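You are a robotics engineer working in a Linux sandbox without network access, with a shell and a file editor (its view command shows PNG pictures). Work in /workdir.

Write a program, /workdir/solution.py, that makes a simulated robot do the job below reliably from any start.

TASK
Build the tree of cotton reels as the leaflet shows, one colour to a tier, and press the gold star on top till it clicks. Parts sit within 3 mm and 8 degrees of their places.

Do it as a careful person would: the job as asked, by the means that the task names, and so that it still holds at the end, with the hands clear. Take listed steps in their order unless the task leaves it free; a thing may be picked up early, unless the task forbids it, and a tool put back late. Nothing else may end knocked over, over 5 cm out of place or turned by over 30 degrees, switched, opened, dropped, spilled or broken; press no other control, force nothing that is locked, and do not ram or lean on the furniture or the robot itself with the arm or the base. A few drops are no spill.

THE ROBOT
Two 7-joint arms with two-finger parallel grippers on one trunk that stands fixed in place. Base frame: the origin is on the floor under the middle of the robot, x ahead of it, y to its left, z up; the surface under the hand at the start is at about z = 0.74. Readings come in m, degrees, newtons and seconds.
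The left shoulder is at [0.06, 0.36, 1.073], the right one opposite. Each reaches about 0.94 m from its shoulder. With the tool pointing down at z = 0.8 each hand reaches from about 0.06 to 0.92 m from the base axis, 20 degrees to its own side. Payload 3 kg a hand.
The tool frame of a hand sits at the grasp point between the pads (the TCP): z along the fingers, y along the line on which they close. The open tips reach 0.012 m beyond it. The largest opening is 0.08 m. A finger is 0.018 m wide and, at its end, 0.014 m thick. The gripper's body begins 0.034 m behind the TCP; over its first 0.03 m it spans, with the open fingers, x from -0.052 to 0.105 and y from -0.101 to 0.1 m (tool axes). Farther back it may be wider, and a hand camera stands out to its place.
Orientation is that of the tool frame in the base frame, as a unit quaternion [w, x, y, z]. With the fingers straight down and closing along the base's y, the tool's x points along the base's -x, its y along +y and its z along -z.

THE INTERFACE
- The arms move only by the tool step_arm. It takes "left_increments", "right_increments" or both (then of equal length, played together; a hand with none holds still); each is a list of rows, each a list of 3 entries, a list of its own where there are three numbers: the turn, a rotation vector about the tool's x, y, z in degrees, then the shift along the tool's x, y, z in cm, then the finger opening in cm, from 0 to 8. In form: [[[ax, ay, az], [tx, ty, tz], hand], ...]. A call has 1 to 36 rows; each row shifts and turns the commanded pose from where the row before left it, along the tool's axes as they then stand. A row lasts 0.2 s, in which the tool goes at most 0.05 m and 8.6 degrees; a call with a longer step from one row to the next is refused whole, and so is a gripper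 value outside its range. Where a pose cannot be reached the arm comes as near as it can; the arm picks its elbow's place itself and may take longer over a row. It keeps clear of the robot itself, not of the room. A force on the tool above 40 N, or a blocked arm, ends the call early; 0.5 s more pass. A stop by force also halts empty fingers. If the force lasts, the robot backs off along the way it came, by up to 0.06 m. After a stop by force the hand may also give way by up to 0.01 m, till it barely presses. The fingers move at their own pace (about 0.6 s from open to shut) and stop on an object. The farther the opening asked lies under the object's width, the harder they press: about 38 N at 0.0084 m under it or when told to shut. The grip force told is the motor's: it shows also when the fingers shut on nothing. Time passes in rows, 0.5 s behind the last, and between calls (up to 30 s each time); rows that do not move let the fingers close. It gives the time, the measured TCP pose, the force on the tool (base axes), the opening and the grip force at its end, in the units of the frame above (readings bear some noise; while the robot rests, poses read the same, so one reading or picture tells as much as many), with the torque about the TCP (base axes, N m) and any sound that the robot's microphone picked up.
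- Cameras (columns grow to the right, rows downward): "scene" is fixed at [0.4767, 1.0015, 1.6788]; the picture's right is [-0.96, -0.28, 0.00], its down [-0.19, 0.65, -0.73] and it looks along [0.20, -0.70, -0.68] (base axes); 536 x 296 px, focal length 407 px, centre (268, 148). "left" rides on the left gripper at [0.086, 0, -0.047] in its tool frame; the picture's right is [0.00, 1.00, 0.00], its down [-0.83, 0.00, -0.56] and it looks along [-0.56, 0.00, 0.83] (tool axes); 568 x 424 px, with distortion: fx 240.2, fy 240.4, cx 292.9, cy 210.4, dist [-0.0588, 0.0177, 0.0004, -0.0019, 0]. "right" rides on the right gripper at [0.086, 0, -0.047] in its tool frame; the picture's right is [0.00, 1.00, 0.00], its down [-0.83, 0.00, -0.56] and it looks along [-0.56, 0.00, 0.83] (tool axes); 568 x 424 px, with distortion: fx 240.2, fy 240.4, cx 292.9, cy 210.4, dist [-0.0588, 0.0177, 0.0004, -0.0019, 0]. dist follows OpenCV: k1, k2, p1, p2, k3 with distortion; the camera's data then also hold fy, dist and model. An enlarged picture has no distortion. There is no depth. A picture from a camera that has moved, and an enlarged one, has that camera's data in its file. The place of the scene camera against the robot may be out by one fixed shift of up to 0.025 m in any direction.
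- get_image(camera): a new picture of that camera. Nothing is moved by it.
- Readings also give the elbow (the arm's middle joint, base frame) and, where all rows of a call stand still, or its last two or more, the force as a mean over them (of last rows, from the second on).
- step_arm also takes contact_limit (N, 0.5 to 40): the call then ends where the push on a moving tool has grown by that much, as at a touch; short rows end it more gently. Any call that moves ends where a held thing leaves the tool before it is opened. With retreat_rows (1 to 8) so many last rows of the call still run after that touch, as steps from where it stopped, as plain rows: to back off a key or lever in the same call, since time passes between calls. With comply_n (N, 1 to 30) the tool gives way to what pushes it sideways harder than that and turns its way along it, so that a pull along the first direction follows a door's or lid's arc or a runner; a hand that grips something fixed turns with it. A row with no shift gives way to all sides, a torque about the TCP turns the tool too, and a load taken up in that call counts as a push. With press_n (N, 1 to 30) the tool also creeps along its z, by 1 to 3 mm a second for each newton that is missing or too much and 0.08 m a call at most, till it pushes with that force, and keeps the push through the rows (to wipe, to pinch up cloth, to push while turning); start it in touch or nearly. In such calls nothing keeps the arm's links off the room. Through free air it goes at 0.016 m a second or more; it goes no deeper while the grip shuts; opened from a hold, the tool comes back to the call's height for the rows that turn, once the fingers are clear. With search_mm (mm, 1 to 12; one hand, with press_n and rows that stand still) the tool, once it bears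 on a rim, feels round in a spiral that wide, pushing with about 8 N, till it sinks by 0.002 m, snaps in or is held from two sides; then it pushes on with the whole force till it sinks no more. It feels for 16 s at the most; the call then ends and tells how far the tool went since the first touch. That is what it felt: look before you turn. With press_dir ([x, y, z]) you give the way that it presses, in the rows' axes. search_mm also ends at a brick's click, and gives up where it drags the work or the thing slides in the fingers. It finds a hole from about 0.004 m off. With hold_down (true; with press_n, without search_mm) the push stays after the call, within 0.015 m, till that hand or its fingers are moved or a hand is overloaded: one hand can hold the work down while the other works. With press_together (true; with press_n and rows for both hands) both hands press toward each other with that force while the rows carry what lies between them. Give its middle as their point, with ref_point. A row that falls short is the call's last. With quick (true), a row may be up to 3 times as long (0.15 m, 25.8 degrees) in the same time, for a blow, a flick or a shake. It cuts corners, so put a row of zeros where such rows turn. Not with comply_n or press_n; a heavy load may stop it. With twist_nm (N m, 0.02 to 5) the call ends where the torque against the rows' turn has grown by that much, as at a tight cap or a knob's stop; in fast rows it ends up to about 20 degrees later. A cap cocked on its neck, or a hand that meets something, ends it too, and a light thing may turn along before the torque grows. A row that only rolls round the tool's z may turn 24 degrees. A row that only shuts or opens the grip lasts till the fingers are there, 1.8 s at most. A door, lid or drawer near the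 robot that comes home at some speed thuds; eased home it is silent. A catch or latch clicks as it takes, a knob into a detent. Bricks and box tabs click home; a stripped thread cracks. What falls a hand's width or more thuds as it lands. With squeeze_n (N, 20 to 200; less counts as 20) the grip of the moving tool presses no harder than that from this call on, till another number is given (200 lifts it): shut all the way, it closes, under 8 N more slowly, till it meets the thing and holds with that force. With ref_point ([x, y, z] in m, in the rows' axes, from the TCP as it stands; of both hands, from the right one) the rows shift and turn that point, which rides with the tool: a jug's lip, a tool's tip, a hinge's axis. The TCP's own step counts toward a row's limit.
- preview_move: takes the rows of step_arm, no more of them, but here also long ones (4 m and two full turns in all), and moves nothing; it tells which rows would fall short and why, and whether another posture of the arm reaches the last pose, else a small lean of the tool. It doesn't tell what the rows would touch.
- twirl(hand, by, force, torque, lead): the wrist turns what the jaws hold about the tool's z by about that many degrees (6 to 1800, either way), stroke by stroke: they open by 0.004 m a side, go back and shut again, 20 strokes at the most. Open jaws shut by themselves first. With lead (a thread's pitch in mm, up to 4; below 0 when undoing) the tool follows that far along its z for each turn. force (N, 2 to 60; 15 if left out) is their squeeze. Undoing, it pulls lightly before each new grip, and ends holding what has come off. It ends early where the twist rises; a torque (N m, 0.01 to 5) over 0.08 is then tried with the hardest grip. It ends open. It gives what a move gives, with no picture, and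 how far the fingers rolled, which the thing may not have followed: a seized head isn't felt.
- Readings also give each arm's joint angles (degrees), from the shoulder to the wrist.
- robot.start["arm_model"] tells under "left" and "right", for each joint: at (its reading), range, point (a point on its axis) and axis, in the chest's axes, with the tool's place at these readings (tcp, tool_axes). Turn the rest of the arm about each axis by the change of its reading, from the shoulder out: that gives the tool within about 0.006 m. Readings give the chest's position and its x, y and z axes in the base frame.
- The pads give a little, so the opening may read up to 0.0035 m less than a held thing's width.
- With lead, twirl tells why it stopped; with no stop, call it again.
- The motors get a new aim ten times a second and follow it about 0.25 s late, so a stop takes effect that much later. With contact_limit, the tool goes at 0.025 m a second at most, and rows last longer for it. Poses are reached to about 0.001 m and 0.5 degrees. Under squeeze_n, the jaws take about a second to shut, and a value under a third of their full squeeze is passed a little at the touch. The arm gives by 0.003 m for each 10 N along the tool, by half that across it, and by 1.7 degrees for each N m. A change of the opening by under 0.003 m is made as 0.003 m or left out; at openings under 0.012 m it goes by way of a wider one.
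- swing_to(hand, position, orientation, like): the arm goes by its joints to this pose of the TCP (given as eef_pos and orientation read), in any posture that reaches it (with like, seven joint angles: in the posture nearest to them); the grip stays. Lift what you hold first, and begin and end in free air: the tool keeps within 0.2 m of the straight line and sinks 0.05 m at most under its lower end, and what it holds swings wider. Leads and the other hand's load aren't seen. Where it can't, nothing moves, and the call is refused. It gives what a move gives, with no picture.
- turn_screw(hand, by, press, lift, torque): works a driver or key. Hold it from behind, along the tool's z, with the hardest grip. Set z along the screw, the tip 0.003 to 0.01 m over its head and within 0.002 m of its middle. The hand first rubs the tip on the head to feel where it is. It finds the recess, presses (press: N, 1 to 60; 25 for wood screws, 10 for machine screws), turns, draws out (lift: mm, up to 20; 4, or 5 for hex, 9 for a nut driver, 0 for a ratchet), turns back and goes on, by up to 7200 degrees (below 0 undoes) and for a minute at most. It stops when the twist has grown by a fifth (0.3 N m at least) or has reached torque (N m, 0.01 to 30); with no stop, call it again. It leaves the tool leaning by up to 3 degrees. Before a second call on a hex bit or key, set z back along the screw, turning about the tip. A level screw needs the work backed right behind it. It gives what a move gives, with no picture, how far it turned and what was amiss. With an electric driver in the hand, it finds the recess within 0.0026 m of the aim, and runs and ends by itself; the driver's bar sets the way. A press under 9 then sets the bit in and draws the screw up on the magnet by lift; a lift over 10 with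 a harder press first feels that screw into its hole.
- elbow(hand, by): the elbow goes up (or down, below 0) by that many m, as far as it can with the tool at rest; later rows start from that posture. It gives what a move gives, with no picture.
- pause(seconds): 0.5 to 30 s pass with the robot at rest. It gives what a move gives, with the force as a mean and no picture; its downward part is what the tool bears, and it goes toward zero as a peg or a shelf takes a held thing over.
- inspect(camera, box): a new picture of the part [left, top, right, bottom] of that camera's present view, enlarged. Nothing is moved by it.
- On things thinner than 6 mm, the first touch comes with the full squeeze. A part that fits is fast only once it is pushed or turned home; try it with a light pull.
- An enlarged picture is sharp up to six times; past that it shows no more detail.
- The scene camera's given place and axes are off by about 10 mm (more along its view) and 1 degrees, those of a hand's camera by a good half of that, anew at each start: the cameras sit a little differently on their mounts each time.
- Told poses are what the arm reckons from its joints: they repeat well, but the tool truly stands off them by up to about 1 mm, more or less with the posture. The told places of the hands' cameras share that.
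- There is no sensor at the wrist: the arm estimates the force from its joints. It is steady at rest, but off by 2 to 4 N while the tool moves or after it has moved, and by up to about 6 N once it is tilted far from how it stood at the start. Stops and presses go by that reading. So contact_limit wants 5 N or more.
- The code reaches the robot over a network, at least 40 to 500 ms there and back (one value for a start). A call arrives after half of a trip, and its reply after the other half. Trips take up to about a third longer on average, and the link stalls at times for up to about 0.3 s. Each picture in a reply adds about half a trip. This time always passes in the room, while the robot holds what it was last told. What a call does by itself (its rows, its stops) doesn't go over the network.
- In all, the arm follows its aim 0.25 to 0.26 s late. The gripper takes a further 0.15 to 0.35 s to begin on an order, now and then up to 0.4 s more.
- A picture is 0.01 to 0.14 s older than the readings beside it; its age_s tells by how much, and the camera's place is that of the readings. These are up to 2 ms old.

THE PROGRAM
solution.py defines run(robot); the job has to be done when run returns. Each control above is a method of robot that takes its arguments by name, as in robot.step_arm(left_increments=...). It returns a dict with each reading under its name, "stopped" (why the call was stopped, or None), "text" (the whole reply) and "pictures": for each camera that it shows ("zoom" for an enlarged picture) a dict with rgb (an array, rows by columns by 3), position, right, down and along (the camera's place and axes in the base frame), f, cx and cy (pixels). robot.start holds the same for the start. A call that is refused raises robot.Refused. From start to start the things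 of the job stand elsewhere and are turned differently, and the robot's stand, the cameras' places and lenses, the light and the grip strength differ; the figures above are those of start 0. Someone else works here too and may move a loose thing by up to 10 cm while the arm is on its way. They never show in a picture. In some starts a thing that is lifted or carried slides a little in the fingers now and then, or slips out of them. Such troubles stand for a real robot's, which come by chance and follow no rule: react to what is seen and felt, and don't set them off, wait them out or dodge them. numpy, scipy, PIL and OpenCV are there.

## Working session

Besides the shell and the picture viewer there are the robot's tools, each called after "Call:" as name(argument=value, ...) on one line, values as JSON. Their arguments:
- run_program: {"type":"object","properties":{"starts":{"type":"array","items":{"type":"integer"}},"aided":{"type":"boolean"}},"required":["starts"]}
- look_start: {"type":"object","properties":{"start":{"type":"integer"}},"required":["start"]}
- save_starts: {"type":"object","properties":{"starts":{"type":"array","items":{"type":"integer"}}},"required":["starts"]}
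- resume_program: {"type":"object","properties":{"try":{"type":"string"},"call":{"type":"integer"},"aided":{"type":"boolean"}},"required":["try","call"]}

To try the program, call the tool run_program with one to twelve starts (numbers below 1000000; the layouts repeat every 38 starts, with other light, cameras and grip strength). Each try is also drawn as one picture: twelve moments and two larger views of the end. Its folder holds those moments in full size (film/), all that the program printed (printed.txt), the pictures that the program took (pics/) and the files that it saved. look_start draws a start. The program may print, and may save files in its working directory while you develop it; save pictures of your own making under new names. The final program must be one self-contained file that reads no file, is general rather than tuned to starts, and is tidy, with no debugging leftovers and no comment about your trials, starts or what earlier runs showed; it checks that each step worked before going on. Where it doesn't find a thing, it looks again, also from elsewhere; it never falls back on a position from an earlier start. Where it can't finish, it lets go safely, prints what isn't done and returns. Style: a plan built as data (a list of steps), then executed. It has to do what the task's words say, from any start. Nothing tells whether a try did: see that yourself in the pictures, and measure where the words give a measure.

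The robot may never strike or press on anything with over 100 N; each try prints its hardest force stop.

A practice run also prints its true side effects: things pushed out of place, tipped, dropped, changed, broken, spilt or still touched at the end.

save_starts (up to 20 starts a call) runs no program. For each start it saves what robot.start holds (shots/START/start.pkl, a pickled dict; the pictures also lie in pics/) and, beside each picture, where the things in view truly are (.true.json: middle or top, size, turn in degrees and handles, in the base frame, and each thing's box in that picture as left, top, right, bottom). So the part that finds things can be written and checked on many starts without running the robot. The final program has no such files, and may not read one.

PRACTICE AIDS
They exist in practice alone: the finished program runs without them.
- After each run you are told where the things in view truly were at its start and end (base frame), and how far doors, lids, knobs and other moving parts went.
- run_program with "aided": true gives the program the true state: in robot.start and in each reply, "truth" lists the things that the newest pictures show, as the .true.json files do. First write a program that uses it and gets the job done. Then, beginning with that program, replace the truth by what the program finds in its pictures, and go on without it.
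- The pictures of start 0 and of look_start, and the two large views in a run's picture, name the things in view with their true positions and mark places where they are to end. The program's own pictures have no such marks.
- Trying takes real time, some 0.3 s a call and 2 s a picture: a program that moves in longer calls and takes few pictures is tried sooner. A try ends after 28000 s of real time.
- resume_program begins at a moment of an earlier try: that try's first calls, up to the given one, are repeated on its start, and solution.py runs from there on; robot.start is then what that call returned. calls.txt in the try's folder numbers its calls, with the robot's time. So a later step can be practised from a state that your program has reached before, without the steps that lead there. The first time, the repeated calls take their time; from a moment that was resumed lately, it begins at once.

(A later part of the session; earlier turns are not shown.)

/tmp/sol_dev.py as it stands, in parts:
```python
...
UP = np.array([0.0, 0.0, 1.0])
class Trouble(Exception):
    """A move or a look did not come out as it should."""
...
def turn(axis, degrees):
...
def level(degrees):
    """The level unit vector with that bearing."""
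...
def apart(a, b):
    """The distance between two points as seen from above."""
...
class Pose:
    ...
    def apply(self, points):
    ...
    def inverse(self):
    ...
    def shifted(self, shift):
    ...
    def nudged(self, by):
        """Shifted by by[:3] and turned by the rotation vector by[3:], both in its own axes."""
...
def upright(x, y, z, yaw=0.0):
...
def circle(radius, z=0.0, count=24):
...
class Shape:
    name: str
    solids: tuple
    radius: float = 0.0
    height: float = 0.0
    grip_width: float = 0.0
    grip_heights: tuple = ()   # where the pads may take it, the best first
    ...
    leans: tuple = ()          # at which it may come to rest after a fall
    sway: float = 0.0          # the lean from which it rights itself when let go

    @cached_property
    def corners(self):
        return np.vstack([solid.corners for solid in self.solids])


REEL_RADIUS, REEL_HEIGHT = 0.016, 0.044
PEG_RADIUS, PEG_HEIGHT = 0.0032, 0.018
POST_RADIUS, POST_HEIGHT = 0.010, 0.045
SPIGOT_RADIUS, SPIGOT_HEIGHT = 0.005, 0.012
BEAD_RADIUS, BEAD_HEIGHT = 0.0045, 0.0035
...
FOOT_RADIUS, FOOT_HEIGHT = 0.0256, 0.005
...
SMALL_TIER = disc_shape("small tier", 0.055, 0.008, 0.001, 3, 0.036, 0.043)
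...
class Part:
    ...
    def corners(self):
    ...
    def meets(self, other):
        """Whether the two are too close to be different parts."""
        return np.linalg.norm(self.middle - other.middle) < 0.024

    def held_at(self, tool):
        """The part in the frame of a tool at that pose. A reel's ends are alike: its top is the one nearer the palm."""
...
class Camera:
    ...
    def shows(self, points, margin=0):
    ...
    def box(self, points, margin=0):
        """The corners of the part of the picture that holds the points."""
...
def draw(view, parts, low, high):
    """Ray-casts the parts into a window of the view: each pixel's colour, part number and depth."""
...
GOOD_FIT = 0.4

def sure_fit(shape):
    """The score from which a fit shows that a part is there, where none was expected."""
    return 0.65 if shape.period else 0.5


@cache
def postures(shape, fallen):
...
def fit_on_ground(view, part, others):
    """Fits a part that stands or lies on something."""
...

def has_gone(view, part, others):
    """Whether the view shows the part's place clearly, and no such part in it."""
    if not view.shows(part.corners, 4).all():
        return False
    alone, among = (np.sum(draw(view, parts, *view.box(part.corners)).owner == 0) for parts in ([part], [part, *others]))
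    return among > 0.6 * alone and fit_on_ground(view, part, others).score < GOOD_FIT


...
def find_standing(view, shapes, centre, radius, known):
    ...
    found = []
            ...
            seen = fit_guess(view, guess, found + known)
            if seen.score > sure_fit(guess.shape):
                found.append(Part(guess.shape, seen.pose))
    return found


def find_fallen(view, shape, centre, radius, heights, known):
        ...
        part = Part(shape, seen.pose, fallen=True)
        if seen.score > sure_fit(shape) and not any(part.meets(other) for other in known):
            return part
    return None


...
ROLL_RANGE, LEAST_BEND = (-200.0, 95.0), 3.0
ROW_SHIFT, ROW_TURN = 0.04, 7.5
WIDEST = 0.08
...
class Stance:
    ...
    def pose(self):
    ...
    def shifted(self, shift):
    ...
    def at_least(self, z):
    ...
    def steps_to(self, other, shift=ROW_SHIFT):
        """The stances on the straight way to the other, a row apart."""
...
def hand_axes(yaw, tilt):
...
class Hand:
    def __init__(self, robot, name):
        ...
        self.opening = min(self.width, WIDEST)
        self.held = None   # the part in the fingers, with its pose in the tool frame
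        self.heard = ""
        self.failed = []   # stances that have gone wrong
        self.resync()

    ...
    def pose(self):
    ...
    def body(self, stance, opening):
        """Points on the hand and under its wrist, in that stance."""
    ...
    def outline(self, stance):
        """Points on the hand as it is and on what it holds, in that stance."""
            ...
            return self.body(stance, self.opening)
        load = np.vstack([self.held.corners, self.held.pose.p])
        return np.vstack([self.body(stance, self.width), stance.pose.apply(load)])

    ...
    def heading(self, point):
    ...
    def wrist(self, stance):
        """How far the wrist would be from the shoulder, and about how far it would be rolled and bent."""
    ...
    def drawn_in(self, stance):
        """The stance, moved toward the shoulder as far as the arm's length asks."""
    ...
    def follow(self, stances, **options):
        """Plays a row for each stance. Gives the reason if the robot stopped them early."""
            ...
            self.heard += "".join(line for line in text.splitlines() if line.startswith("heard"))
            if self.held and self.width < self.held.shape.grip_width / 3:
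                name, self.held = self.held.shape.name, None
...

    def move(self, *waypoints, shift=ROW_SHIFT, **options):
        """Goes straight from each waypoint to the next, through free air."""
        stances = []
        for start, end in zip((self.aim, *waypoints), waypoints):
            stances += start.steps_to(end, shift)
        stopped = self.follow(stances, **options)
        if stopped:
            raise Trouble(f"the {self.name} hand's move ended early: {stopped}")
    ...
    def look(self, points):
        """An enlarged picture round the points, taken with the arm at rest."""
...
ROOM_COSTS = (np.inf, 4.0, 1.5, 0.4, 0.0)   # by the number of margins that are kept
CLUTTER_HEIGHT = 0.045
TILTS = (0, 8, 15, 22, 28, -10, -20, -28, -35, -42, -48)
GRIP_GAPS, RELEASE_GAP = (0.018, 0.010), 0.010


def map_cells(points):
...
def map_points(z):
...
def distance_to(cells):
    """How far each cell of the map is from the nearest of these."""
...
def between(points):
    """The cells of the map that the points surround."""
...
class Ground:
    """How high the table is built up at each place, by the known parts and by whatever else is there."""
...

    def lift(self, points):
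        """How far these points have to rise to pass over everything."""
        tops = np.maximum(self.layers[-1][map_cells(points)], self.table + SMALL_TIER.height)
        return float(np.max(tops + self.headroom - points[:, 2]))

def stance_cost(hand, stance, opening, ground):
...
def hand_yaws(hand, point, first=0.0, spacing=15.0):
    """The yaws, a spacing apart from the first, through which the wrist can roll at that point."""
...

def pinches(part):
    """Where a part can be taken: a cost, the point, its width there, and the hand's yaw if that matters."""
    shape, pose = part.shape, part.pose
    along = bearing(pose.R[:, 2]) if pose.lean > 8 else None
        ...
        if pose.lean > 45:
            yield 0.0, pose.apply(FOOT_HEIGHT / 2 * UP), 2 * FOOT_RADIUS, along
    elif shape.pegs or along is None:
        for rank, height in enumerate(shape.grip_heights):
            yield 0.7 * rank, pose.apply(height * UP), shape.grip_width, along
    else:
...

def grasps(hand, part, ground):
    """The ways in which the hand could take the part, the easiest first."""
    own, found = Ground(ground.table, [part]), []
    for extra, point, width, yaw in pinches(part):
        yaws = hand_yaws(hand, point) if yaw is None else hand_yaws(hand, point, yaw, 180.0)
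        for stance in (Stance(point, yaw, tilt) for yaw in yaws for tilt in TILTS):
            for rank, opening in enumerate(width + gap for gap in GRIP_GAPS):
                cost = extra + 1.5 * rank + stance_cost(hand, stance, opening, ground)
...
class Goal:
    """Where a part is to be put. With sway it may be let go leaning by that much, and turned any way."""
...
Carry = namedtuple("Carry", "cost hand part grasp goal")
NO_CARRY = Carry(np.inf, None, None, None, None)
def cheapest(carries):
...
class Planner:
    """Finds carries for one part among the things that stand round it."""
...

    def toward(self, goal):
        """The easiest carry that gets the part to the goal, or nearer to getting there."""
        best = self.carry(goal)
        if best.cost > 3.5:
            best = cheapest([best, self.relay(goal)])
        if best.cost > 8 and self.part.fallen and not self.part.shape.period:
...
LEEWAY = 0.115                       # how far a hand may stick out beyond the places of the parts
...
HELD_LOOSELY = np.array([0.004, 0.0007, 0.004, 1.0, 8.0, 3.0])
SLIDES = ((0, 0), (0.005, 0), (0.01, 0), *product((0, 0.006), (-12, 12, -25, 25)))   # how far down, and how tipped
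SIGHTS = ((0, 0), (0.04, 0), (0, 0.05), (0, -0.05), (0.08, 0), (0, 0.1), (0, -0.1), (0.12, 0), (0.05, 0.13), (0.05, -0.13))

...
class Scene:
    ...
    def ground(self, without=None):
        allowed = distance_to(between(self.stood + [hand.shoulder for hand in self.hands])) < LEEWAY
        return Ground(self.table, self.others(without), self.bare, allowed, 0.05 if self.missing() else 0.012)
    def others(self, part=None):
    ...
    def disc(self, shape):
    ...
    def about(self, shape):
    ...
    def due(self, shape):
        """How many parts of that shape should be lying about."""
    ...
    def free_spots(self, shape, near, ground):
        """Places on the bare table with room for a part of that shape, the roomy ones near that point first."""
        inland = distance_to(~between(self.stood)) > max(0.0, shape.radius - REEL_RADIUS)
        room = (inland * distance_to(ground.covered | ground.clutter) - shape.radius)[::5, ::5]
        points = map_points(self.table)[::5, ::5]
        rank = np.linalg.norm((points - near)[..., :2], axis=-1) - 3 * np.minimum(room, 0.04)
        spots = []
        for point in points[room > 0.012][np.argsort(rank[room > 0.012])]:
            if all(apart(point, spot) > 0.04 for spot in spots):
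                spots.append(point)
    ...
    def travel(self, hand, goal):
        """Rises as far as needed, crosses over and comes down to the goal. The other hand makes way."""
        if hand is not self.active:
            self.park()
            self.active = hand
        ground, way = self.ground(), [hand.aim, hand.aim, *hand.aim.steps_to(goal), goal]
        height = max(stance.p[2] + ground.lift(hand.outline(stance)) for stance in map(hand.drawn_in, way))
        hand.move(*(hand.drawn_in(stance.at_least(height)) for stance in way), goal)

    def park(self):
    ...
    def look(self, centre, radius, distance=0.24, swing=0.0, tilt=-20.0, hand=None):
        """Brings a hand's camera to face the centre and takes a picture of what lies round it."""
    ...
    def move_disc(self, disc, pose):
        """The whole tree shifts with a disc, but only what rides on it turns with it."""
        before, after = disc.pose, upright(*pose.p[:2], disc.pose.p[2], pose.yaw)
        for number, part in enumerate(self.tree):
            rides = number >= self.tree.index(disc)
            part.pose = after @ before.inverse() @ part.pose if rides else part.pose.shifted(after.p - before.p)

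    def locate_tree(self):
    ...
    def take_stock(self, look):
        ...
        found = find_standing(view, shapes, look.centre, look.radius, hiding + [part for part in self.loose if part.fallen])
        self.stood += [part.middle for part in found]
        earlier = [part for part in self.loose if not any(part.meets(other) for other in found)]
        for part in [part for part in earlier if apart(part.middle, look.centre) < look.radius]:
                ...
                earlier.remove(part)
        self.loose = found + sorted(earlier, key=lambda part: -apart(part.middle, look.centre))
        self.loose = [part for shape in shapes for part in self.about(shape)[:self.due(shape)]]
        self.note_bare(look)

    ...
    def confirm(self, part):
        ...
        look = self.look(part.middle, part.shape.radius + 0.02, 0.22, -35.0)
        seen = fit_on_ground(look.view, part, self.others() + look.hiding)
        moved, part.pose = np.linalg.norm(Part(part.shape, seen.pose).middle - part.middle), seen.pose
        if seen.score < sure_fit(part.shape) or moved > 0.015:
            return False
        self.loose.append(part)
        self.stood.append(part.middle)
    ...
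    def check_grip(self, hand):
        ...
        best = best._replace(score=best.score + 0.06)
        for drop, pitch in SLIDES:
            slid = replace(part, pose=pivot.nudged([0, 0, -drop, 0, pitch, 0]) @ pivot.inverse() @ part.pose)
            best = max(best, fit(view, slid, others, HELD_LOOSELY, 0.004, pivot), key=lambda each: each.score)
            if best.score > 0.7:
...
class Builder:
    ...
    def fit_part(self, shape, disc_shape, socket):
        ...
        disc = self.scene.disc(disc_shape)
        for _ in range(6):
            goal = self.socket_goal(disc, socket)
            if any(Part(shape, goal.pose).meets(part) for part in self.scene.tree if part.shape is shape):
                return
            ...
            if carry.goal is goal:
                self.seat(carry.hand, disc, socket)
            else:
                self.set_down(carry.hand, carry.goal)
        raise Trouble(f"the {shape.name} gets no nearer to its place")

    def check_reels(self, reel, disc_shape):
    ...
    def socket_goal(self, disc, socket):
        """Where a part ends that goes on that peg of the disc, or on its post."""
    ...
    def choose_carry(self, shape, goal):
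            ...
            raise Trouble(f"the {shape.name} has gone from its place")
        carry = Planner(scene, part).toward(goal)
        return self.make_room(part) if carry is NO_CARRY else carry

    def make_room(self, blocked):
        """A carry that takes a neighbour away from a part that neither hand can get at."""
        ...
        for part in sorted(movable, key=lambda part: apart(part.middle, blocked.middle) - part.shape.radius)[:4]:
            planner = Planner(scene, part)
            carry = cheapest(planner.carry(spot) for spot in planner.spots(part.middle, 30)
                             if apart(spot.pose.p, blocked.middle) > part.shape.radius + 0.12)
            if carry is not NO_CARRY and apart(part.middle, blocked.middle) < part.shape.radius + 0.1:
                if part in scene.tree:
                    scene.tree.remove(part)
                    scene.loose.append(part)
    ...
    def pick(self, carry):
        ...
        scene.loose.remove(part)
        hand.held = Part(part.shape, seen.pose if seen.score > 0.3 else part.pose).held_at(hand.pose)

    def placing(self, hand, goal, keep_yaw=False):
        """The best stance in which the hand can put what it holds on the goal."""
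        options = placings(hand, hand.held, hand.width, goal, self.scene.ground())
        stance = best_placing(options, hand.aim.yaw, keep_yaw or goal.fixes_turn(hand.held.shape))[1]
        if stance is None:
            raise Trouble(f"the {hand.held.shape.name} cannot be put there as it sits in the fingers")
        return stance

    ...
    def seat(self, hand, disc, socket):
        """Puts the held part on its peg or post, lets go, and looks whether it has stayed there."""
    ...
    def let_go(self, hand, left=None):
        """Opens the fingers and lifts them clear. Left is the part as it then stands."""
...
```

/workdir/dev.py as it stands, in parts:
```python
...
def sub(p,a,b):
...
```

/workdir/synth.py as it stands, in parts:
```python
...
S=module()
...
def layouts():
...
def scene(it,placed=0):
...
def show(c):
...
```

View /workdir/v/b.png

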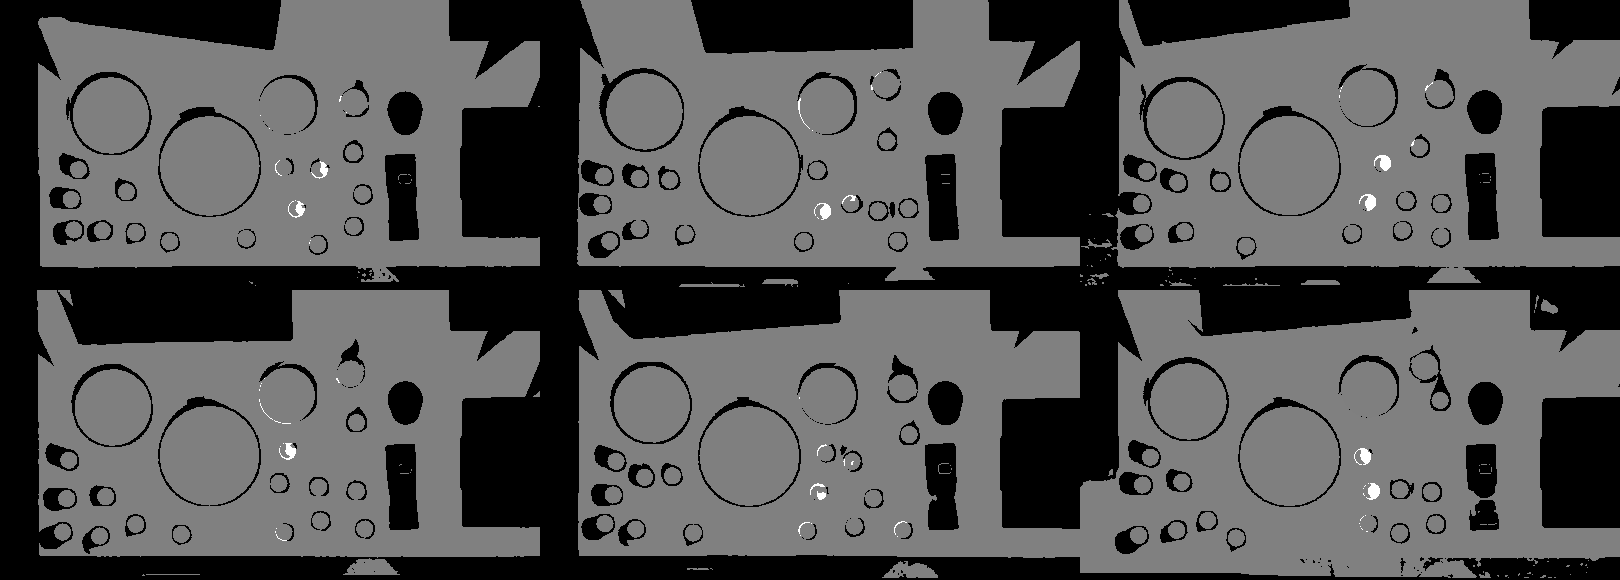

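```bash
cd /workdir && cp -r src src_v2 && python3 - <<'E'
from dev import sub
# parts
sub('20','''        """Whether the two are too close to be different parts."""
        return''','''        """Whether the two are too close to be different parts."""
        if not (self.fallen or other.fallen) and abs(self.pose.p[2] - other.pose.p[2]) < 0.005:
            return apart(self.pose.p, other.pose.p) < self.shape.radius + other.shape.radius - 0.008
        return''')
sub('20','''        return np.vstack([solid.corners for solid in self.solids])

''','''        return np.vstack([solid.corners for solid in self.solids])

    @cached_property
    def underside(self):
        return np.vstack([circle(radius) for radius in np.arange(0.0, self.radius - 0.005, 0.02)])

''')
# search
sub('40','''def sure_fit(shape):
    """The score from which a fit shows that a part is there, where none was expected."""
    return 0.65 if shape.period else 0.5


''','')
sub('40','''def has_gone(view, part, others):
    """Whether the view shows the part's place clearly, and no such part in it."""
    if not view.shows(part.corners, 4).all():
        return False
    alone, among = (np.sum(draw(view, parts, *view.box(part.corners)).owner == 0) for parts in ([part], [part, *others]))
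    return among > 0.6 * alone and fit_on_ground(view, part, others).score < GOOD_FIT
''','''def unhidden_share(view, part, others):
    low, high = view.box(part.corners)
    alone, among = (np.sum(draw(view, parts, low, high).owner == 0) for parts in ([part], [part, *others]))
    return among / max(alone, 1)


def is_there(view, part, score, others):
    """Whether a fit with that score shows a part where none was expected."""
    return (score > (0.65 if part.shape.period else 0.5) and not any(part.meets(other) for other in others)
            and unhidden_share(view, part, others) > 0.35)


def has_gone(view, part, others):
    """Whether the view shows the part's place clearly, and no such part in it."""
    return (view.shows(part.corners, 4).all() and unhidden_share(view, part, others) > 0.6
            and fit_on_ground(view, part, others).score < GOOD_FIT)
''')
sub('40','''            if seen.score > sure_fit(guess.shape):
                found.append(Part(guess.shape, seen.pose))
''','''            part = Part(guess.shape, seen.pose)
            if is_there(view, part, seen.score, found + known):
                found.append(part)
''')
sub('40','''        if seen.score > sure_fit(shape) and not any(part.meets(other) for other in known):
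''','''        if is_there(view, part, seen.score, known):
''')
# hand
sub('50','''        self.held = None   # the part in the fingers, with its pose in the tool frame
''','''        self.held = None   # the part in the fingers, with its pose in the tool frame
        self.grip = 0.0    # how far apart the fingers were when they took it
''')
sub('50','''        load = np.vstack([self.held.corners, self.held.pose.p])
''','''        load = np.vstack([self.held.corners, self.held.pose.apply(self.held.shape.underside)])
''')
sub('50','''self.width < self.held.shape.grip_width / 3:''','''self.width < self.grip / 3:''')
sub('50','''ROW_SHIFT, ROW_TURN = 0.04, 7.5''','''ROW_SHIFT, CARRY_SHIFT, ROW_TURN = 0.04, 0.02, 7.5''')
sub('50','''    def move(self, *waypoints, shift=ROW_SHIFT, **options):
        """Goes straight from each waypoint to the next, through free air."""
        stances = []
        for start, end in zip((self.aim, *waypoints), waypoints):
            stances += start.steps_to(end, shift)
        stopped = self.follow(stances, **options)
''','''    def move(self, *waypoints, shift=None):
        """Goes straight from each waypoint to the next, through free air."""
        stances = []
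        for start, end in zip((self.aim, *waypoints), waypoints):
            stances += start.steps_to(end, shift or (CARRY_SHIFT if self.held else ROW_SHIFT))
        stopped = self.follow(stances)
''')
# planning
sub('60','''TILTS = (0, 8, 15, 22, 28, -10, -20, -28, -35, -42, -48)
''','''TILTS = (0, 8, 15, 22, 28, -10, -20, -28, -35, -42, -48)
FAR_TILTS, EASY_TILT = (15, 22, 28, 33, 38, 43, -22, -28, -35, -42, -48), 28
PAD_CORNER, PAD_OVERLAP = np.array([0.009, 0.0, 0.012]), 0.0035
''')
sub('60','''    def lift(self, points):
        """How far these points have to rise to pass over everything."""
        tops = np.maximum(self.layers[-1][map_cells(points)], self.table + SMALL_TIER.height)
''','''    def lift(self, points, unseen=UNSEEN_HEIGHT):
        """How far these points have to rise to pass over the parts, and over unseen things of that height."""
        tops = np.maximum(self.layers[-1][map_cells(points)], self.table + unseen)
''')
sub('60','''CLUTTER_HEIGHT = 0.045
''','''CLUTTER_HEIGHT, UNSEEN_HEIGHT = 0.045, SMALL_TIER.height
''')
sub('60','''def pinches(part):
    """Where a part can be taken: a cost, the point, its width there, and the hand's yaw if that matters."""
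''','''def pinches(part, to_drag):
    """Where a part can be taken: a cost, the point, its width there, and the hand's yaw if that matters."""
''')
sub('60','''            yield 0.0, pose.apply(FOOT_HEIGHT / 2 * UP), 2 * FOOT_RADIUS, along
''','''            yield 0.0, pose.apply(FOOT_HEIGHT / 2 * UP), 2 * FOOT_RADIUS, along
        elif to_drag:
            yield 3.0, pose.apply((shape.height - 0.004) * UP), 0.0125, None
''')
sub('60','''def grasps(hand, part, ground):
    """The ways in which the hand could take the part, the easiest first."""
    own, found = Ground(ground.table, [part]), []
    for extra, point, width, yaw in pinches(part):
        yaws = hand_yaws(hand, point) if yaw is None else hand_yaws(hand, point, yaw, 180.0)
        for stance in (Stance(point, yaw, tilt) for yaw in yaws for tilt in TILTS):
''','''def by_the_tips(point, yaw, tilt):
    """The stance that has the point just inside the foremost corner of the pads."""
    way = np.sign(tilt)
    corner = hand_axes(yaw, tilt) @ (PAD_CORNER * [-way, 1, 1])
    return Stance(point + way * PAD_OVERLAP * level(yaw) - corner, yaw, tilt)


def grasps(hand, part, ground, to_drag=False):
    """The ways in which the hand could take the part, the easiest first."""
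    own, found = Ground(ground.table, [part]), []
    stance_at, tilts = (by_the_tips, FAR_TILTS) if to_drag else (Stance, TILTS)
    for extra, point, width, facing in pinches(part, to_drag):
        yaws = hand_yaws(hand, point) if facing is None else hand_yaws(hand, point, facing, 180.0)
        for stance in (stance_at(point, yaw, tilt) for yaw in yaws for tilt in tilts):
''')
sub('60','''    sway: float = 0.0

    def fixes''','''    sway: float = 0.0
    dragged: bool = False   # it is drawn there over the table

    def fixes''')
sub('60','''    def toward(self, goal):
        """The easiest carry that gets the part to the goal, or nearer to getting there."""
        best = self.carry(goal)
        if best.cost > 3.5:
''','''    def drag(self):
        """A carry that draws a part at the end of an arm's reach toward the shoulder, by the fingertips."""
        part, ground, carries = self.part, self.ground, []
        room = distance_to(ground.covered | ground.clutter)
        for hand in self.scene.hands:
            for grasp, swing in product(grasps(hand, part, ground, to_drag=True)[:12], (0, 25, -25, 50, -50)):
                for length in np.arange(0.01, 0.065, 0.005):
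                    shift = -length * level(hand.heading(part.middle) + swing)
                    if (room[map_cells(part.corners + shift)].min() < 0.003
                            or stance_cost(hand, grasp.stance.shifted(shift), grasp.opening, ground) == np.inf):
                        break
                    cost = grasp.cost - 50 * length * np.cos(np.radians(swing))
                    carries.append(Carry(cost, hand, part, grasp, Goal(part.pose.shifted(shift), dragged=True)))
        return cheapest(carries)

    def is_far(self):
        """Whether the part would be hard to reach even with nothing round it."""
        alone = Ground(self.ground.table, [])
        return not any(abs(grasp.stance.tilt) <= EASY_TILT
                       for hand in self.scene.hands for grasp in grasps(hand, self.part, alone))

    def toward(self, goal):
        """The easiest carry that gets the part to the goal, or nearer to getting there."""
        best = self.carry(goal)
        if best.cost > 3.5 and self.is_far() and (drag := self.drag()) is not NO_CARRY:
            return drag
        if best.cost > 3.5:
''')
# scene
sub('70','''SLIDES = ((0, 0), (0.005, 0), (0.01, 0), *product((0, 0.006), (-12, 12, -25, 25)))   # how far down, and how tipped
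''','''SLIDES = (*product((0, 0.005, 0.01), [0], [0]), *product((0, 0.004), (-4, 4), [0]),   # drop, roll and pitch
          *product((0, 0.006), [0], (-12, 12, -25, 25)))
''')
sub('70','''        for drop, pitch in SLIDES:
            slid = replace(part, pose=pivot.nudged([0, 0, -drop, 0, pitch, 0]) @ pivot.inverse() @ part.pose)
''','''        for drop, roll, pitch in SLIDES:
            slid = replace(part, pose=pivot.nudged([0, 0, -drop, roll, pitch, 0]) @ pivot.inverse() @ part.pose)
''')
sub('70','''        inland = distance_to(~between(self.stood)) > max(0.0, shape.radius - REEL_RADIUS)
        room = (inland * distance_to(ground.covered | ground.clutter) - shape.radius)[::5, ::5]
        points = map_points(self.table)[::5, ::5]
        rank = np.linalg.norm((points - near)[..., :2], axis=-1) - 3 * np.minimum(room, 0.04)
''','''        points = map_points(self.table)[::5, ::5]
        inland = distance_to(~between(self.stood))[::5, ::5] - max(0.0, shape.radius - REEL_RADIUS)
        room = (inland > 0) * distance_to(ground.covered | ground.clutter)[::5, ::5] - shape.radius
        rank = np.linalg.norm((points - near)[..., :2], axis=-1) - 3 * np.minimum(room, 0.04) - np.minimum(inland, 0.05)
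''')
sub('70','''        """Rises as far as needed, crosses over and comes down to the goal. The other hand makes way."""
''','''        """Rises as far as needed, crosses over and comes down to the goal. The other hand makes way.

        A load rises on a slope and only as the way asks, so that it never hangs higher than it must.
        """
''')
sub('70','''        ground, way = self.ground(), [hand.aim, hand.aim, *hand.aim.steps_to(goal), goal]
        height = max(stance.p[2] + ground.lift(hand.outline(stance)) for stance in map(hand.drawn_in, way))
        hand.move(*(hand.drawn_in(stance.at_least(height)) for stance in way), goal)
''','''        ground, way = self.ground(), [hand.aim, *hand.aim.steps_to(goal, 0.7 * CARRY_SHIFT if hand.held else ROW_SHIFT)]
        climbs = np.array([apart(stance.p, hand.aim.p) if hand.held else UNSEEN_HEIGHT for stance in way])
        needs = [stance.p[2] + ground.lift(hand.outline(stance), min(climb, UNSEEN_HEIGHT))
                 for stance, climb in zip(map(hand.drawn_in, way), climbs)]
        heights = [np.max(needs - np.maximum(0.0, climbs - climb)) for climb in climbs]
        hand.move(*(hand.drawn_in(stance.at_least(height)) for stance, height in zip(way, heights)), goal)
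''')
sub('70','''        before, after = disc.pose, upright(*pose.p[:2], disc.pose.p[2], pose.yaw)
        for number, part in enumerate(self.tree):
            rides = number >= self.tree.index(disc)
            part.pose = after @ before.inverse() @ part.pose if rides else part.pose.shifted(after.p - before.p)
''','''        centre, shift, turned = disc.pose.p, (pose.p - disc.pose.p) * [1, 1, 0], pose.yaw - disc.pose.yaw
        for number, part in enumerate(self.tree):
            by = turned if number >= self.tree.index(disc) else 0.0
            part.pose = upright(*(centre + shift + turn("z", by) @ (part.pose.p - centre)), part.pose.yaw + by)
''')
sub('70','''        self.stood += [part.middle for part in found]
''','''        for part in found:
            self.stood.append(part.middle)
            self.bare |= between(part.middle + circle(part.shape.radius + 0.008))
''')
sub('70','''        self.loose = found + sorted(earlier, key=lambda part: -apart(part.middle, look.centre))
        self.loose = [part for shape in shapes for part in self.about(shape)[:self.due(shape)]]
''','''        self.loose = [part for part in found + earlier if part.shape in shapes]
''')
sub('70','''        seen = fit_on_ground(look.view, part, self.others() + look.hiding)
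        moved, part.pose = np.linalg.norm(Part(part.shape, seen.pose).middle - part.middle), seen.pose
        if seen.score < sure_fit(part.shape) or moved > 0.015:
            return False
''','''        others, before = self.others() + look.hiding, part.middle
        seen = fit_on_ground(look.view, part, others)
        part.pose = seen.pose
        if not is_there(look.view, part, seen.score, others) or np.linalg.norm(part.middle - before) > 0.015:
            return False
        ray = look.view.pose.p - part.middle
        part.pose = part.pose.shifted(ray / ray[2] * max(0.0, self.table - part.corners[:, 2].min()))
''')
# job
sub('80','''                self.seat(carry.hand, disc, socket)
            else:
''','''                self.seat(carry.hand, disc, socket)
            elif carry.goal.dragged:
                self.drag(carry)
            else:
''')
sub('80','''        for _ in range(6):
            goal = self.socket_goal(disc, socket)
''','''        for _ in range(8):
            goal = self.socket_goal(disc, socket)
''')
sub('80','''        carry = Planner(scene, part).toward(goal)
        return self.make_room(part) if carry is NO_CARRY else carry
''','''        planner = Planner(scene, part)
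        carry = planner.toward(goal)
        if carry is NO_CARRY and planner.is_far() and not part.fallen:
            raise Trouble(f"the {shape.name} is out of reach")
        return self.make_room(part) if carry is NO_CARRY else carry
''')
sub('80','''        hand.held = Part(part.shape, seen.pose if seen.score > 0.3 else part.pose).held_at(hand.pose)
''','''        hand.held = Part(part.shape, seen.pose if seen.score > 0.3 else part.pose).held_at(hand.pose)
        hand.grip = hand.width

    def drag(self, carry):
        """Draws the held part over the table to its goal and leaves it there."""
        hand, part = carry.hand, carry.part
        hand.move(hand.aim.shifted((carry.goal.pose.p - part.pose.p) * [1, 1, 0]), shift=0.004)
        self.let_go(hand, replace(part, pose=carry.goal.pose))
''')
E
cat > t18.py <<'E'
import sys
sys.argv=['x','0']
from synth import *
L=layouts()
for k,ps in ((13,[(0.865,-0.035,20),(0.881,-0.032,8),(0.889,-0.037,18),(0.899,-0.04,1),(0.91,-0.04,9)]),(17,[(0.926,-0.15,-26),(0.929,-0.161,11),(0.913,-0.163,30),(0.908,-0.173,35),(0.885,-0.161,-34),(0.94,-0.16,-30),(0.935,-0.15,35)])):
  for x,y,a in ps:
    b,sc,shape,g=scene(L[11],k)
    p=sc.about(shape)[0];p.pose=S.upright(x,y,0.74,a);sc.stood.append(p.middle)
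    for n in range(4):
        t=time.time();c=S.Planner(sc,p).toward(g)
        print(shape.name if n==0 else '     ',p.pose.p[:2].round(3),round(p.pose.yaw),show(c),'DRAG' if c.goal and c.goal.dragged else '',round(time.time()-t,1))
        if c.goal is None or c.goal is g: break
        p.pose=c.goal.pose
E
python3 t18.py
```

```text
small tier [ 0.865 -0.035] 20 9.77 right y195 t-28 w0.020 o0.038 -> [0.747 0.12  0.86 ] l0 sway0  2.1
small tier [ 0.881 -0.032] 8 0.58 right y30 t33 w0.020 o0.038 -> [ 0.84  -0.076  0.74 ] l0 sway0 DRAG 0.6
      [ 0.84  -0.076] 8 3.00 right y30 t22 w0.020 o0.038 -> [0.747 0.12  0.86 ] l0 sway0  0.2
small tier [ 0.889 -0.037] 18 0.57 right y30 t33 w0.020 o0.038 -> [ 0.833 -0.059  0.74 ] l0 sway0 DRAG 0.6
      [ 0.833 -0.059] 18 4.35 right y45 t22 w0.020 o0.038 -> [0.747 0.12  0.86 ] l0 sway0  2.1
small tier [ 0.899 -0.04 ] 1 2.25 right y195 t-42 w0.020 o0.038 -> [ 0.875 -0.065  0.74 ] l0 sway0 DRAG 0.4
      [ 0.875 -0.065] 1 3.40 right y15 t28 w0.020 o0.038 -> [ 0.83 -0.09  0.74] l0 sway0  1.8
      [ 0.83 -0.09] 0 1.83 right y30 t15 w0.020 o0.038 -> [0.747 0.12  0.86 ] l0 sway0  0.2
small tier [ 0.91 -0.04] 9 NONE  0.4
star [ 0.926 -0.15 ] -26 2.26 right y15 t33 w0.013 o0.030 -> [ 0.868 -0.164  0.74 ] l0 sway0 DRAG 0.4
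      [ 0.868 -0.164] -26 6.07 right y-26 t15 w0.057 o0.075 -> [ 0.79 -0.09  0.74] l0 sway0  0.5
      [ 0.79 -0.09] 0 2.52 right y0 t22 w0.057 o0.075 -> [0.747 0.12  0.913] l0 sway0  0.1
star [ 0.929 -0.161] 11 -0.36 right y11 t38 w0.057 o0.075 -> [ 0.87  -0.148  0.74 ] l0 sway0 DRAG 0.3
      [ 0.87  -0.148] 11 3.54 right y11 t22 w0.057 o0.075 -> [ 0.78 -0.09  0.74] l0 sway0  0.4
      [ 0.78 -0.09] 0 2.54 right y0 t22 w0.057 o0.075 -> [0.747 0.12  0.913] l0 sway0  0.1
star [ 0.913 -0.163] 30 1.51 right y15 t33 w0.013 o0.030 -> [ 0.855 -0.176  0.74 ] l0 sway0 DRAG 0.4
      [ 0.855 -0.176] 30 5.54 right y30 t8 w0.057 o0.075 -> [ 0.77 -0.1   0.74] l0 sway0  0.4
      [ 0.77 -0.1 ] 0 2.55 right y0 t22 w0.057 o0.075 -> [0.747 0.12  0.913] l0 sway0  0.1
star [ 0.908 -0.173] 35 1.37 right y15 t33 w0.013 o0.030 -> [ 0.849 -0.186  0.74 ] l0 sway0 DRAG 0.4
      [ 0.849 -0.186] 35 NONE  0.1
star [ 0.885 -0.161] -34 -0.67 right y146 t-42 w0.057 o0.075 -> [ 0.827 -0.175  0.74 ] l0 sway0 DRAG 0.4
      [ 0.827 -0.175] -34 5.40 right y-34 t8 w0.057 o0.075 -> [ 0.75 -0.13  0.74] l0 sway0  0.7
      [ 0.75 -0.13] 0 2.57 right y0 t22 w0.057 o0.075 -> [0.747 0.12  0.913] l0 sway0  0.1
star [ 0.94 -0.16] -30 3.65 right y180 t-42 w0.013 o0.030 -> [ 0.881 -0.173  0.74 ] l0 sway0 DRAG 0.3
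      [ 0.881 -0.173] -30 7.77 right y-30 t28 w0.057 o0.075 -> [0.747 0.12  0.913] l0 sway0  0.3
star [ 0.935 -0.15 ] 35 2.57 right y15 t38 w0.013 o0.030 -> [ 0.877 -0.164  0.74 ] l0 sway0 DRAG 0.3
      [ 0.877 -0.164] 35 NONE  0.1
```

```bash
cd /workdir && cat > t15.py <<'E'
import sys
sys.argv=['x','0']
from synth import *
L=layouts()
b,sc,shape,g=scene(L[11],17)
star=sc.about(shape)[0]
h=sc.hands[1]
for x,y,a in ((0.849,-0.186,35),(0.877,-0.164,35),(0.855,-0.176,30),(0.85,-0.17,33),(0.85,-0.17,45)):
    star.pose=S.upright(x,y,0.74,a)
    gr=sc.ground(without=star)
    own=S.Ground(0.74,[star])
    for extra,point,width,yaw in S.pinches(star,False):
        print(x,y,a,[(tilt,round(h.wrist(st)[0],3),gr.cost(h.body(st,0.075)),own.cost(h.body(st,0.075))) for tilt in (0,8,15,22,28) for st in [S.Stance(point,yaw,tilt)]])
E
python3 t15.py
```

```text
0.849 -0.186 35 [(0, np.float64(0.725), np.float64(inf), np.float64(1.5)), (8, np.float64(0.701), np.float64(inf), np.float64(1.5)), (15, np.float64(0.682), np.float64(inf), np.float64(1.5)), (22, np.float64(0.666), np.float64(inf), np.float64(1.5)), (28, np.float64(0.655), np.float64(inf), np.float64(1.5))]
0.877 -0.164 35 [(0, np.float64(0.757), np.float64(0.0), np.float64(1.5)), (8, np.float64(0.732), np.float64(0.0), np.float64(1.5)), (15, np.float64(0.714), np.float64(0.0), np.float64(1.5)), (22, np.float64(0.697), np.float64(inf), np.float64(1.5)), (28, np.float64(0.686), np.float64(inf), np.float64(1.5))]
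0.855 -0.176 30 [(0, np.float64(0.733), np.float64(0.0), np.float64(1.5)), (8, np.float64(0.708), np.float64(inf), np.float64(1.5)), (15, np.float64(0.688), np.float64(inf), np.float64(1.5)), (22, np.float64(0.672), np.float64(inf), np.float64(1.5)), (28, np.float64(0.661), np.float64(inf), np.float64(1.5))]
0.85 -0.17 33 [(0, np.float64(0.729), np.float64(0.0), np.float64(1.5)), (8, np.float64(0.705), np.float64(0.0), np.float64(1.5)), (15, np.float64(0.686), np.float64(0.0), np.float64(1.5)), (22, np.float64(0.669), np.float64(inf), np.float64(1.5)), (28, np.float64(0.658), np.float64(inf), np.float64(1.5))]
0.85 -0.17 45 [(0, np.float64(0.729), np.float64(0.0), np.float64(1.5)), (8, np.float64(0.707), np.float64(0.0), np.float64(1.5)), (15, np.float64(0.69), np.float64(inf), np.float64(1.5)), (22, np.float64(0.675), np.float64(inf), np.float64(1.5)), (28, np.float64(0.664), np.float64(inf), np.float64(1.5))]
```

```bash
cd /workdir && python3 - <<'E'
from dev import sub
sub('70','[hand.shoulder for hand in self.hands])) < LEEWAY','[hand.rest.p for hand in self.hands] + [np.zeros(3)])) < LEEWAY')
E
cat > t20.py <<'E'
import sys
sys.argv=['x','0']
from synth import *
L=layouts()
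rng=np.random.default_rng(1)
for k,n in ((17,60),(13,25)):
  for _ in range(n):
    b,sc,shape,g=scene(L[rng.integers(len(L))],k)
    p=sc.about(shape)[0];sc.stood=[q for q in sc.stood if S.apart(q,p.middle)>0.001]
    x,y,a=(rng.uniform(0.81,0.935),rng.uniform(-0.2,-0.145),rng.uniform(-50,50)) if k==17 else (rng.uniform(0.85,0.902),rng.uniform(-0.045,-0.03),rng.uniform(-10,25))
    p.pose=S.upright(x,y,0.74,a);out=[]
    for n in range(6):
        sc.stood.append(p.middle)
        c=S.Planner(sc,p).toward(g)
        if c.goal is None: out.append('NONE');break
        out.append('%s%s t%d%s %.1f'%('D' if c.goal.dragged else 'S' if c.goal is g else 'R',c.hand.name[0],c.grasp.stance.tilt,'^' if c.grasp.width<0.015 else '',c.cost))
        if c.goal is g: break
        p.pose=c.goal.pose
    print(shape.name,'%.3f %.3f %3.0f'%(x,y,a),' | '.join(out),flush=True)
E
python3 t20.py
```

```text
star 0.929 -0.192  45 Dr t33^ 2.0 | Rr t15 7.9 | Sr t22 2.5
star 0.849 -0.177  33 Rr t8 5.7 | Sr t22 2.5
star 0.879 -0.198  25 Rr t22 5.4 | Sr t22 2.5
star 0.877 -0.182  29 Rr t22 5.9 | Sr t22 2.5
star 0.867 -0.193 -10 Rr t15 3.2 | Sl t15 1.7
star 0.835 -0.186  25 Rr t8 4.0 | Sr t22 2.6
star 0.871 -0.146  46 Rr t22 8.7 | Sr t22 2.6
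star 0.901 -0.170 -22 Dr t-42 -0.7 | Rr t8 4.2 | Sr t22 2.6
star 0.931 -0.172 -38 Dr t33^ 2.3 | Rr t22 8.5 | Sr t22 2.5
star 0.888 -0.157  11 Rr t22 4.2 | Sr t22 2.5
star 0.815 -0.171  -4 Sr t22 3.0
star 0.818 -0.165  35 Rr t0 5.1 | Sr t22 2.6
star 0.843 -0.154   1 Sr t22 2.5
star 0.874 -0.159 -35 Sr t28 8.8
star 0.895 -0.157 -31 Dr t-48 -0.3 | Rr t8 5.4 | Sr t22 2.5
star 0.910 -0.189 -42 Dr t28^ 1.4 | Rr t8 7.3 | Sr t22 2.6
star 0.918 -0.152  -3 Dr t38 -0.6 | Sr t22 2.8
star 0.844 -0.200  15 Rr t8 2.8 | Sl t0 0.8
star 0.914 -0.184 -28 Dr t-48 -0.0 | Rr t15 5.5 | Sr t22 2.6
star 0.890 -0.156  46 NONE
star 0.870 -0.151  -8 Rr t22 3.6 | Sl t15 1.7
star 0.884 -0.199  17 Rr t22 4.4 | Sr t22 2.5
star 0.913 -0.151  16 Dr t33 -1.2 | Rr t15 3.4 | Sl t15 2.2
star 0.841 -0.158 -29 Rr t15 5.4 | Sr t22 2.6
star 0.818 -0.155 -34 Rr t0 5.2 | Sr t22 2.6
star 0.857 -0.183  19 Rr t15 3.9 | Sr t22 2.6
star 0.860 -0.200 -24 Rr t15 4.9 | Sr t22 2.5
star 0.863 -0.194  13 Rr t15 3.1 | Sl t15 1.7
star 0.901 -0.164  -7 Sr t28 4.6
star 0.918 -0.165  31 Dr t38 -0.7 | Rr t15 5.6 | Sr t22 2.5
star 0.878 -0.189  50 NONE
star 0.840 -0.186 -43 Rr t8 7.2 | Sr t22 2.6
star 0.905 -0.162 -37 Dr t33^ 1.4 | Rr t8 6.7 | Sr t22 2.5
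star 0.857 -0.177  16 Rr t15 3.5 | Sl t15 2.0
star 0.883 -0.154  23 Rr t22 5.6 | Sr t22 2.5
star 0.856 -0.175 -13 Rr t15 3.4 | Sl t15 2.0
star 0.835 -0.184 -19 Rr t8 3.4 | Sl t8 1.6
star 0.849 -0.168  47 Rr t15 7.6 | Sr t22 2.5
star 0.909 -0.158  10 Dr t33 -1.4 | Rr t8 2.8 | Sl t0 0.7
star 0.925 -0.162   0 Dr t38 -0.5 | Sr t22 2.4
star 0.871 -0.188 -37 Rr t22 8.0 | Sr t22 2.5
star 0.873 -0.157 -20 Rr t22 5.6 | Sr t22 2.6
star 0.876 -0.192  46 Rr t15 8.6 | Sr t22 2.6
star 0.860 -0.184  35 Rr t15 6.1 | Sr t22 2.5
star 0.902 -0.190 -11 Sr t28 4.9
star 0.839 -0.154 -11 Rr t8 2.9 | Sl t0 0.7
star 0.888 -0.162   2 Sr t28 3.2
star 0.849 -0.178  44 Rr t15 7.2 | Sr t22 2.5
star 0.934 -0.158 -14 Dr t-48 0.6 | Rr t22 4.4 | Sr t22 2.6
star 0.890 -0.179 -12 Rr t22 4.7 | Sr t22 2.6
star 0.812 -0.173  47 Rr t0 6.3 | Sl t22 2.5
star 0.846 -0.159  -6 Sr t22 3.2
star 0.923 -0.199 -20 Dr t33 -0.3 | Rr t15 4.3 | Sr t22 2.5
star 0.935 -0.186  35 Dr t43 0.1 | Rr t22 6.7 | Sr t22 2.5
star 0.911 -0.165 -14 Dr t33 -0.7 | Rr t15 3.4 | Sl t15 1.7
star 0.905 -0.199  -5 Sr t28 4.1
star 0.870 -0.193 -28 Rr t15 6.1 | Sr t22 2.5
star 0.880 -0.179  29 Rr t22 6.1 | Sr t22 2.5
star 0.918 -0.160  10 Dr t33 -1.1 | Rr t15 2.9 | Sl t0 0.7
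star 0.846 -0.157 -25 Rr t15 5.0 | Sr t15 2.8
small tier 0.900 -0.037  17 Dr t43 1.5 | Rr t28 5.7 | Sr t22 1.9
small tier 0.878 -0.036  -9 Dr t33 -0.1 | Sr t15 2.9
small tier 0.885 -0.036  -4 Dr t33 0.7 | Sr t22 2.9
small tier 0.900 -0.043   8 Dr t-42 2.1 | Sr t-35 5.7
small tier 0.887 -0.041  -5 Dr t33 0.4 | Sr t22 2.5
small tier 0.852 -0.042  -3 Sr t22 4.2
small tier 0.873 -0.031  23 Dr t-28 1.9 | Sr t22 5.9
small tier 0.891 -0.035  20 Dr t38 0.2 | Sr t22 4.7
small tier 0.851 -0.043   3 Sr t28 3.4
small tier 0.855 -0.036  -1 Sr t22 4.1
small tier 0.865 -0.044  16 Sr t-28 7.4
small tier 0.884 -0.036  -9 Dr t-35 0.9 | Sr t15 3.5
small tier 0.886 -0.043   3 Dr t-35 0.7 | Sr t22 2.4
small tier 0.851 -0.044  -2 Sr t22 3.8
small tier 0.874 -0.032   1 Dr t38 -0.6 | Sr t15 2.2
small tier 0.851 -0.033  -8 Sr t28 5.4
small tier 0.900 -0.034   2 Dr t-42 3.1 | Sr t28 3.6
small tier 0.857 -0.039   2 Sr t22 4.3
small tier 0.872 -0.044  22 Rr t28 7.1 | Sr t15 1.9
small tier 0.882 -0.043  -6 Dr t28 -0.1 | Sr t15 2.7
small tier 0.855 -0.036  12 Sr t28 5.1
small tier 0.852 -0.033  18 Sr t28 6.5
small tier 0.885 -0.035  -4 Dr t33 -0.2 | Sr t22 2.8
small tier 0.851 -0.044  24 Sr t22 6.1
small tier 0.899 -0.040  16 Dr t43 2.8 | Dr t33 0.4 | Rr t15 4.1 | Sl t0 0.2
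```

```bash
cd /workdir && for s in 1 3 5 8 9 10 12; do grep -B1 -h "^Done: put the" runs/015_start$s/printed.txt | grep look_at | sed 's/.*<\([a-z ]*\) \[\(.*\)> *) = Fit(\(.*\)) .*/\1 \2 -> \3/' ; done; grep -B1 -h "^Done: put.*reel" runs/015_start*/printed.txt | grep -o " s[01]\.[0-9]*" | sort | head -8 | tr '\n' ' '
```

```text
large tier 0.7433 0.121  0.807 ] y0.1 l0.0 -> [0.7436 0.1212 0.8068] y-0.0 l0.1 s0.88
small tier 0.7434 0.1224 0.86  ] y0.4 l0.0 -> [0.7439 0.1223 0.8593] y0.7 l0.1 s0.79
star 0.7428 0.121  0.913 ] y0.4 l0.0 -> [0.7423 0.1211 0.9129] y0.8 l0.0 s0.85
large tier 0.7442 0.1218 0.8075] y-0.4 l0.0 -> [0.7443 0.1213 0.8072] y-0.7 l0.1 s0.89
small tier 0.7444 0.1205 0.8605] y-0.5 l0.0 -> [0.7441 0.1205 0.8601] y-0.2 l0.1 s0.75
star 0.7447 0.1217 0.9137] y-0.4 l0.0 -> [0.744  0.1219 0.9139] y-0.5 l0.0 s0.84
large tier 0.7447 0.1208 0.8077] y-0.3 l0.0 -> [0.7446 0.1217 0.8072] y-0.3 l0.0 s0.86
small tier 0.7443 0.1213 0.8607] y0.0 l0.0 -> [0.7448 0.1214 0.8603] y0.2 l0.0 s0.71
star 0.7448 0.1213 0.9139] y-0.2 l0.0 -> [0.7439 0.1214 0.9139] y0.4 l0.0 s0.86
large tier 0.7435 0.1223 0.8069] y0.3 l0.0 -> [0.7433 0.1226 0.8068] y0.1 l0.0 s0.94
small tier 0.7416 0.1218 0.8599] y0.3 l0.0 -> [0.7418 0.122  0.8593] y0.1 l0.1 s0.88
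star 0.7425 0.1227 0.9129] y0.2 l0.0 -> [0.7418 0.1224 0.9128] y-0.1 l0.0 s0.85
large tier 0.7447 0.1224 0.8069] y0.1 l0.0 -> [0.7448 0.1227 0.8065] y0.0 l0.0 s0.84
small tier 0.7434 0.1226 0.8599] y0.1 l0.0 -> [0.7433 0.1224 0.8597] y0.5 l0.1 s0.96
star 0.7443 0.1226 0.9129] y0.2 l0.0 -> [0.7431 0.1228 0.913 ] y0.8 l0.0 s0.94
large tier 0.7438 0.1188 0.8066] y0.1 l0.0 -> [0.743  0.1188 0.8062] y0.1 l0.1 s0.90
small tier 0.7435 0.1199 0.8596] y0.3 l0.0 -> [0.7435 0.1198 0.8591] y0.3 l0.1 s0.77
star 0.7437 0.1197 0.9126] y0.6 l0.0 -> [0.7426 0.1194 0.9126] y1.7 l0.1 s0.84
large tier 0.7461 0.1219 0.8069] y-0.1 l0.0 -> [0.7457 0.1216 0.8065] y-0.1 l0.1 s0.87
small tier 0.7452 0.1218 0.8599] y0.0 l0.0 -> [0.7454 0.122  0.8596] y0.1 l0.1 s0.72
star 0.7454 0.1218 0.9134] y-0.3 l0.0 -> [0.7445 0.1222 0.9134] y-1.6 l0.0 s0.93
 s0.77  s0.78  s0.79  s0.80  s0.80  s0.81  s0.83  s0.83 
```

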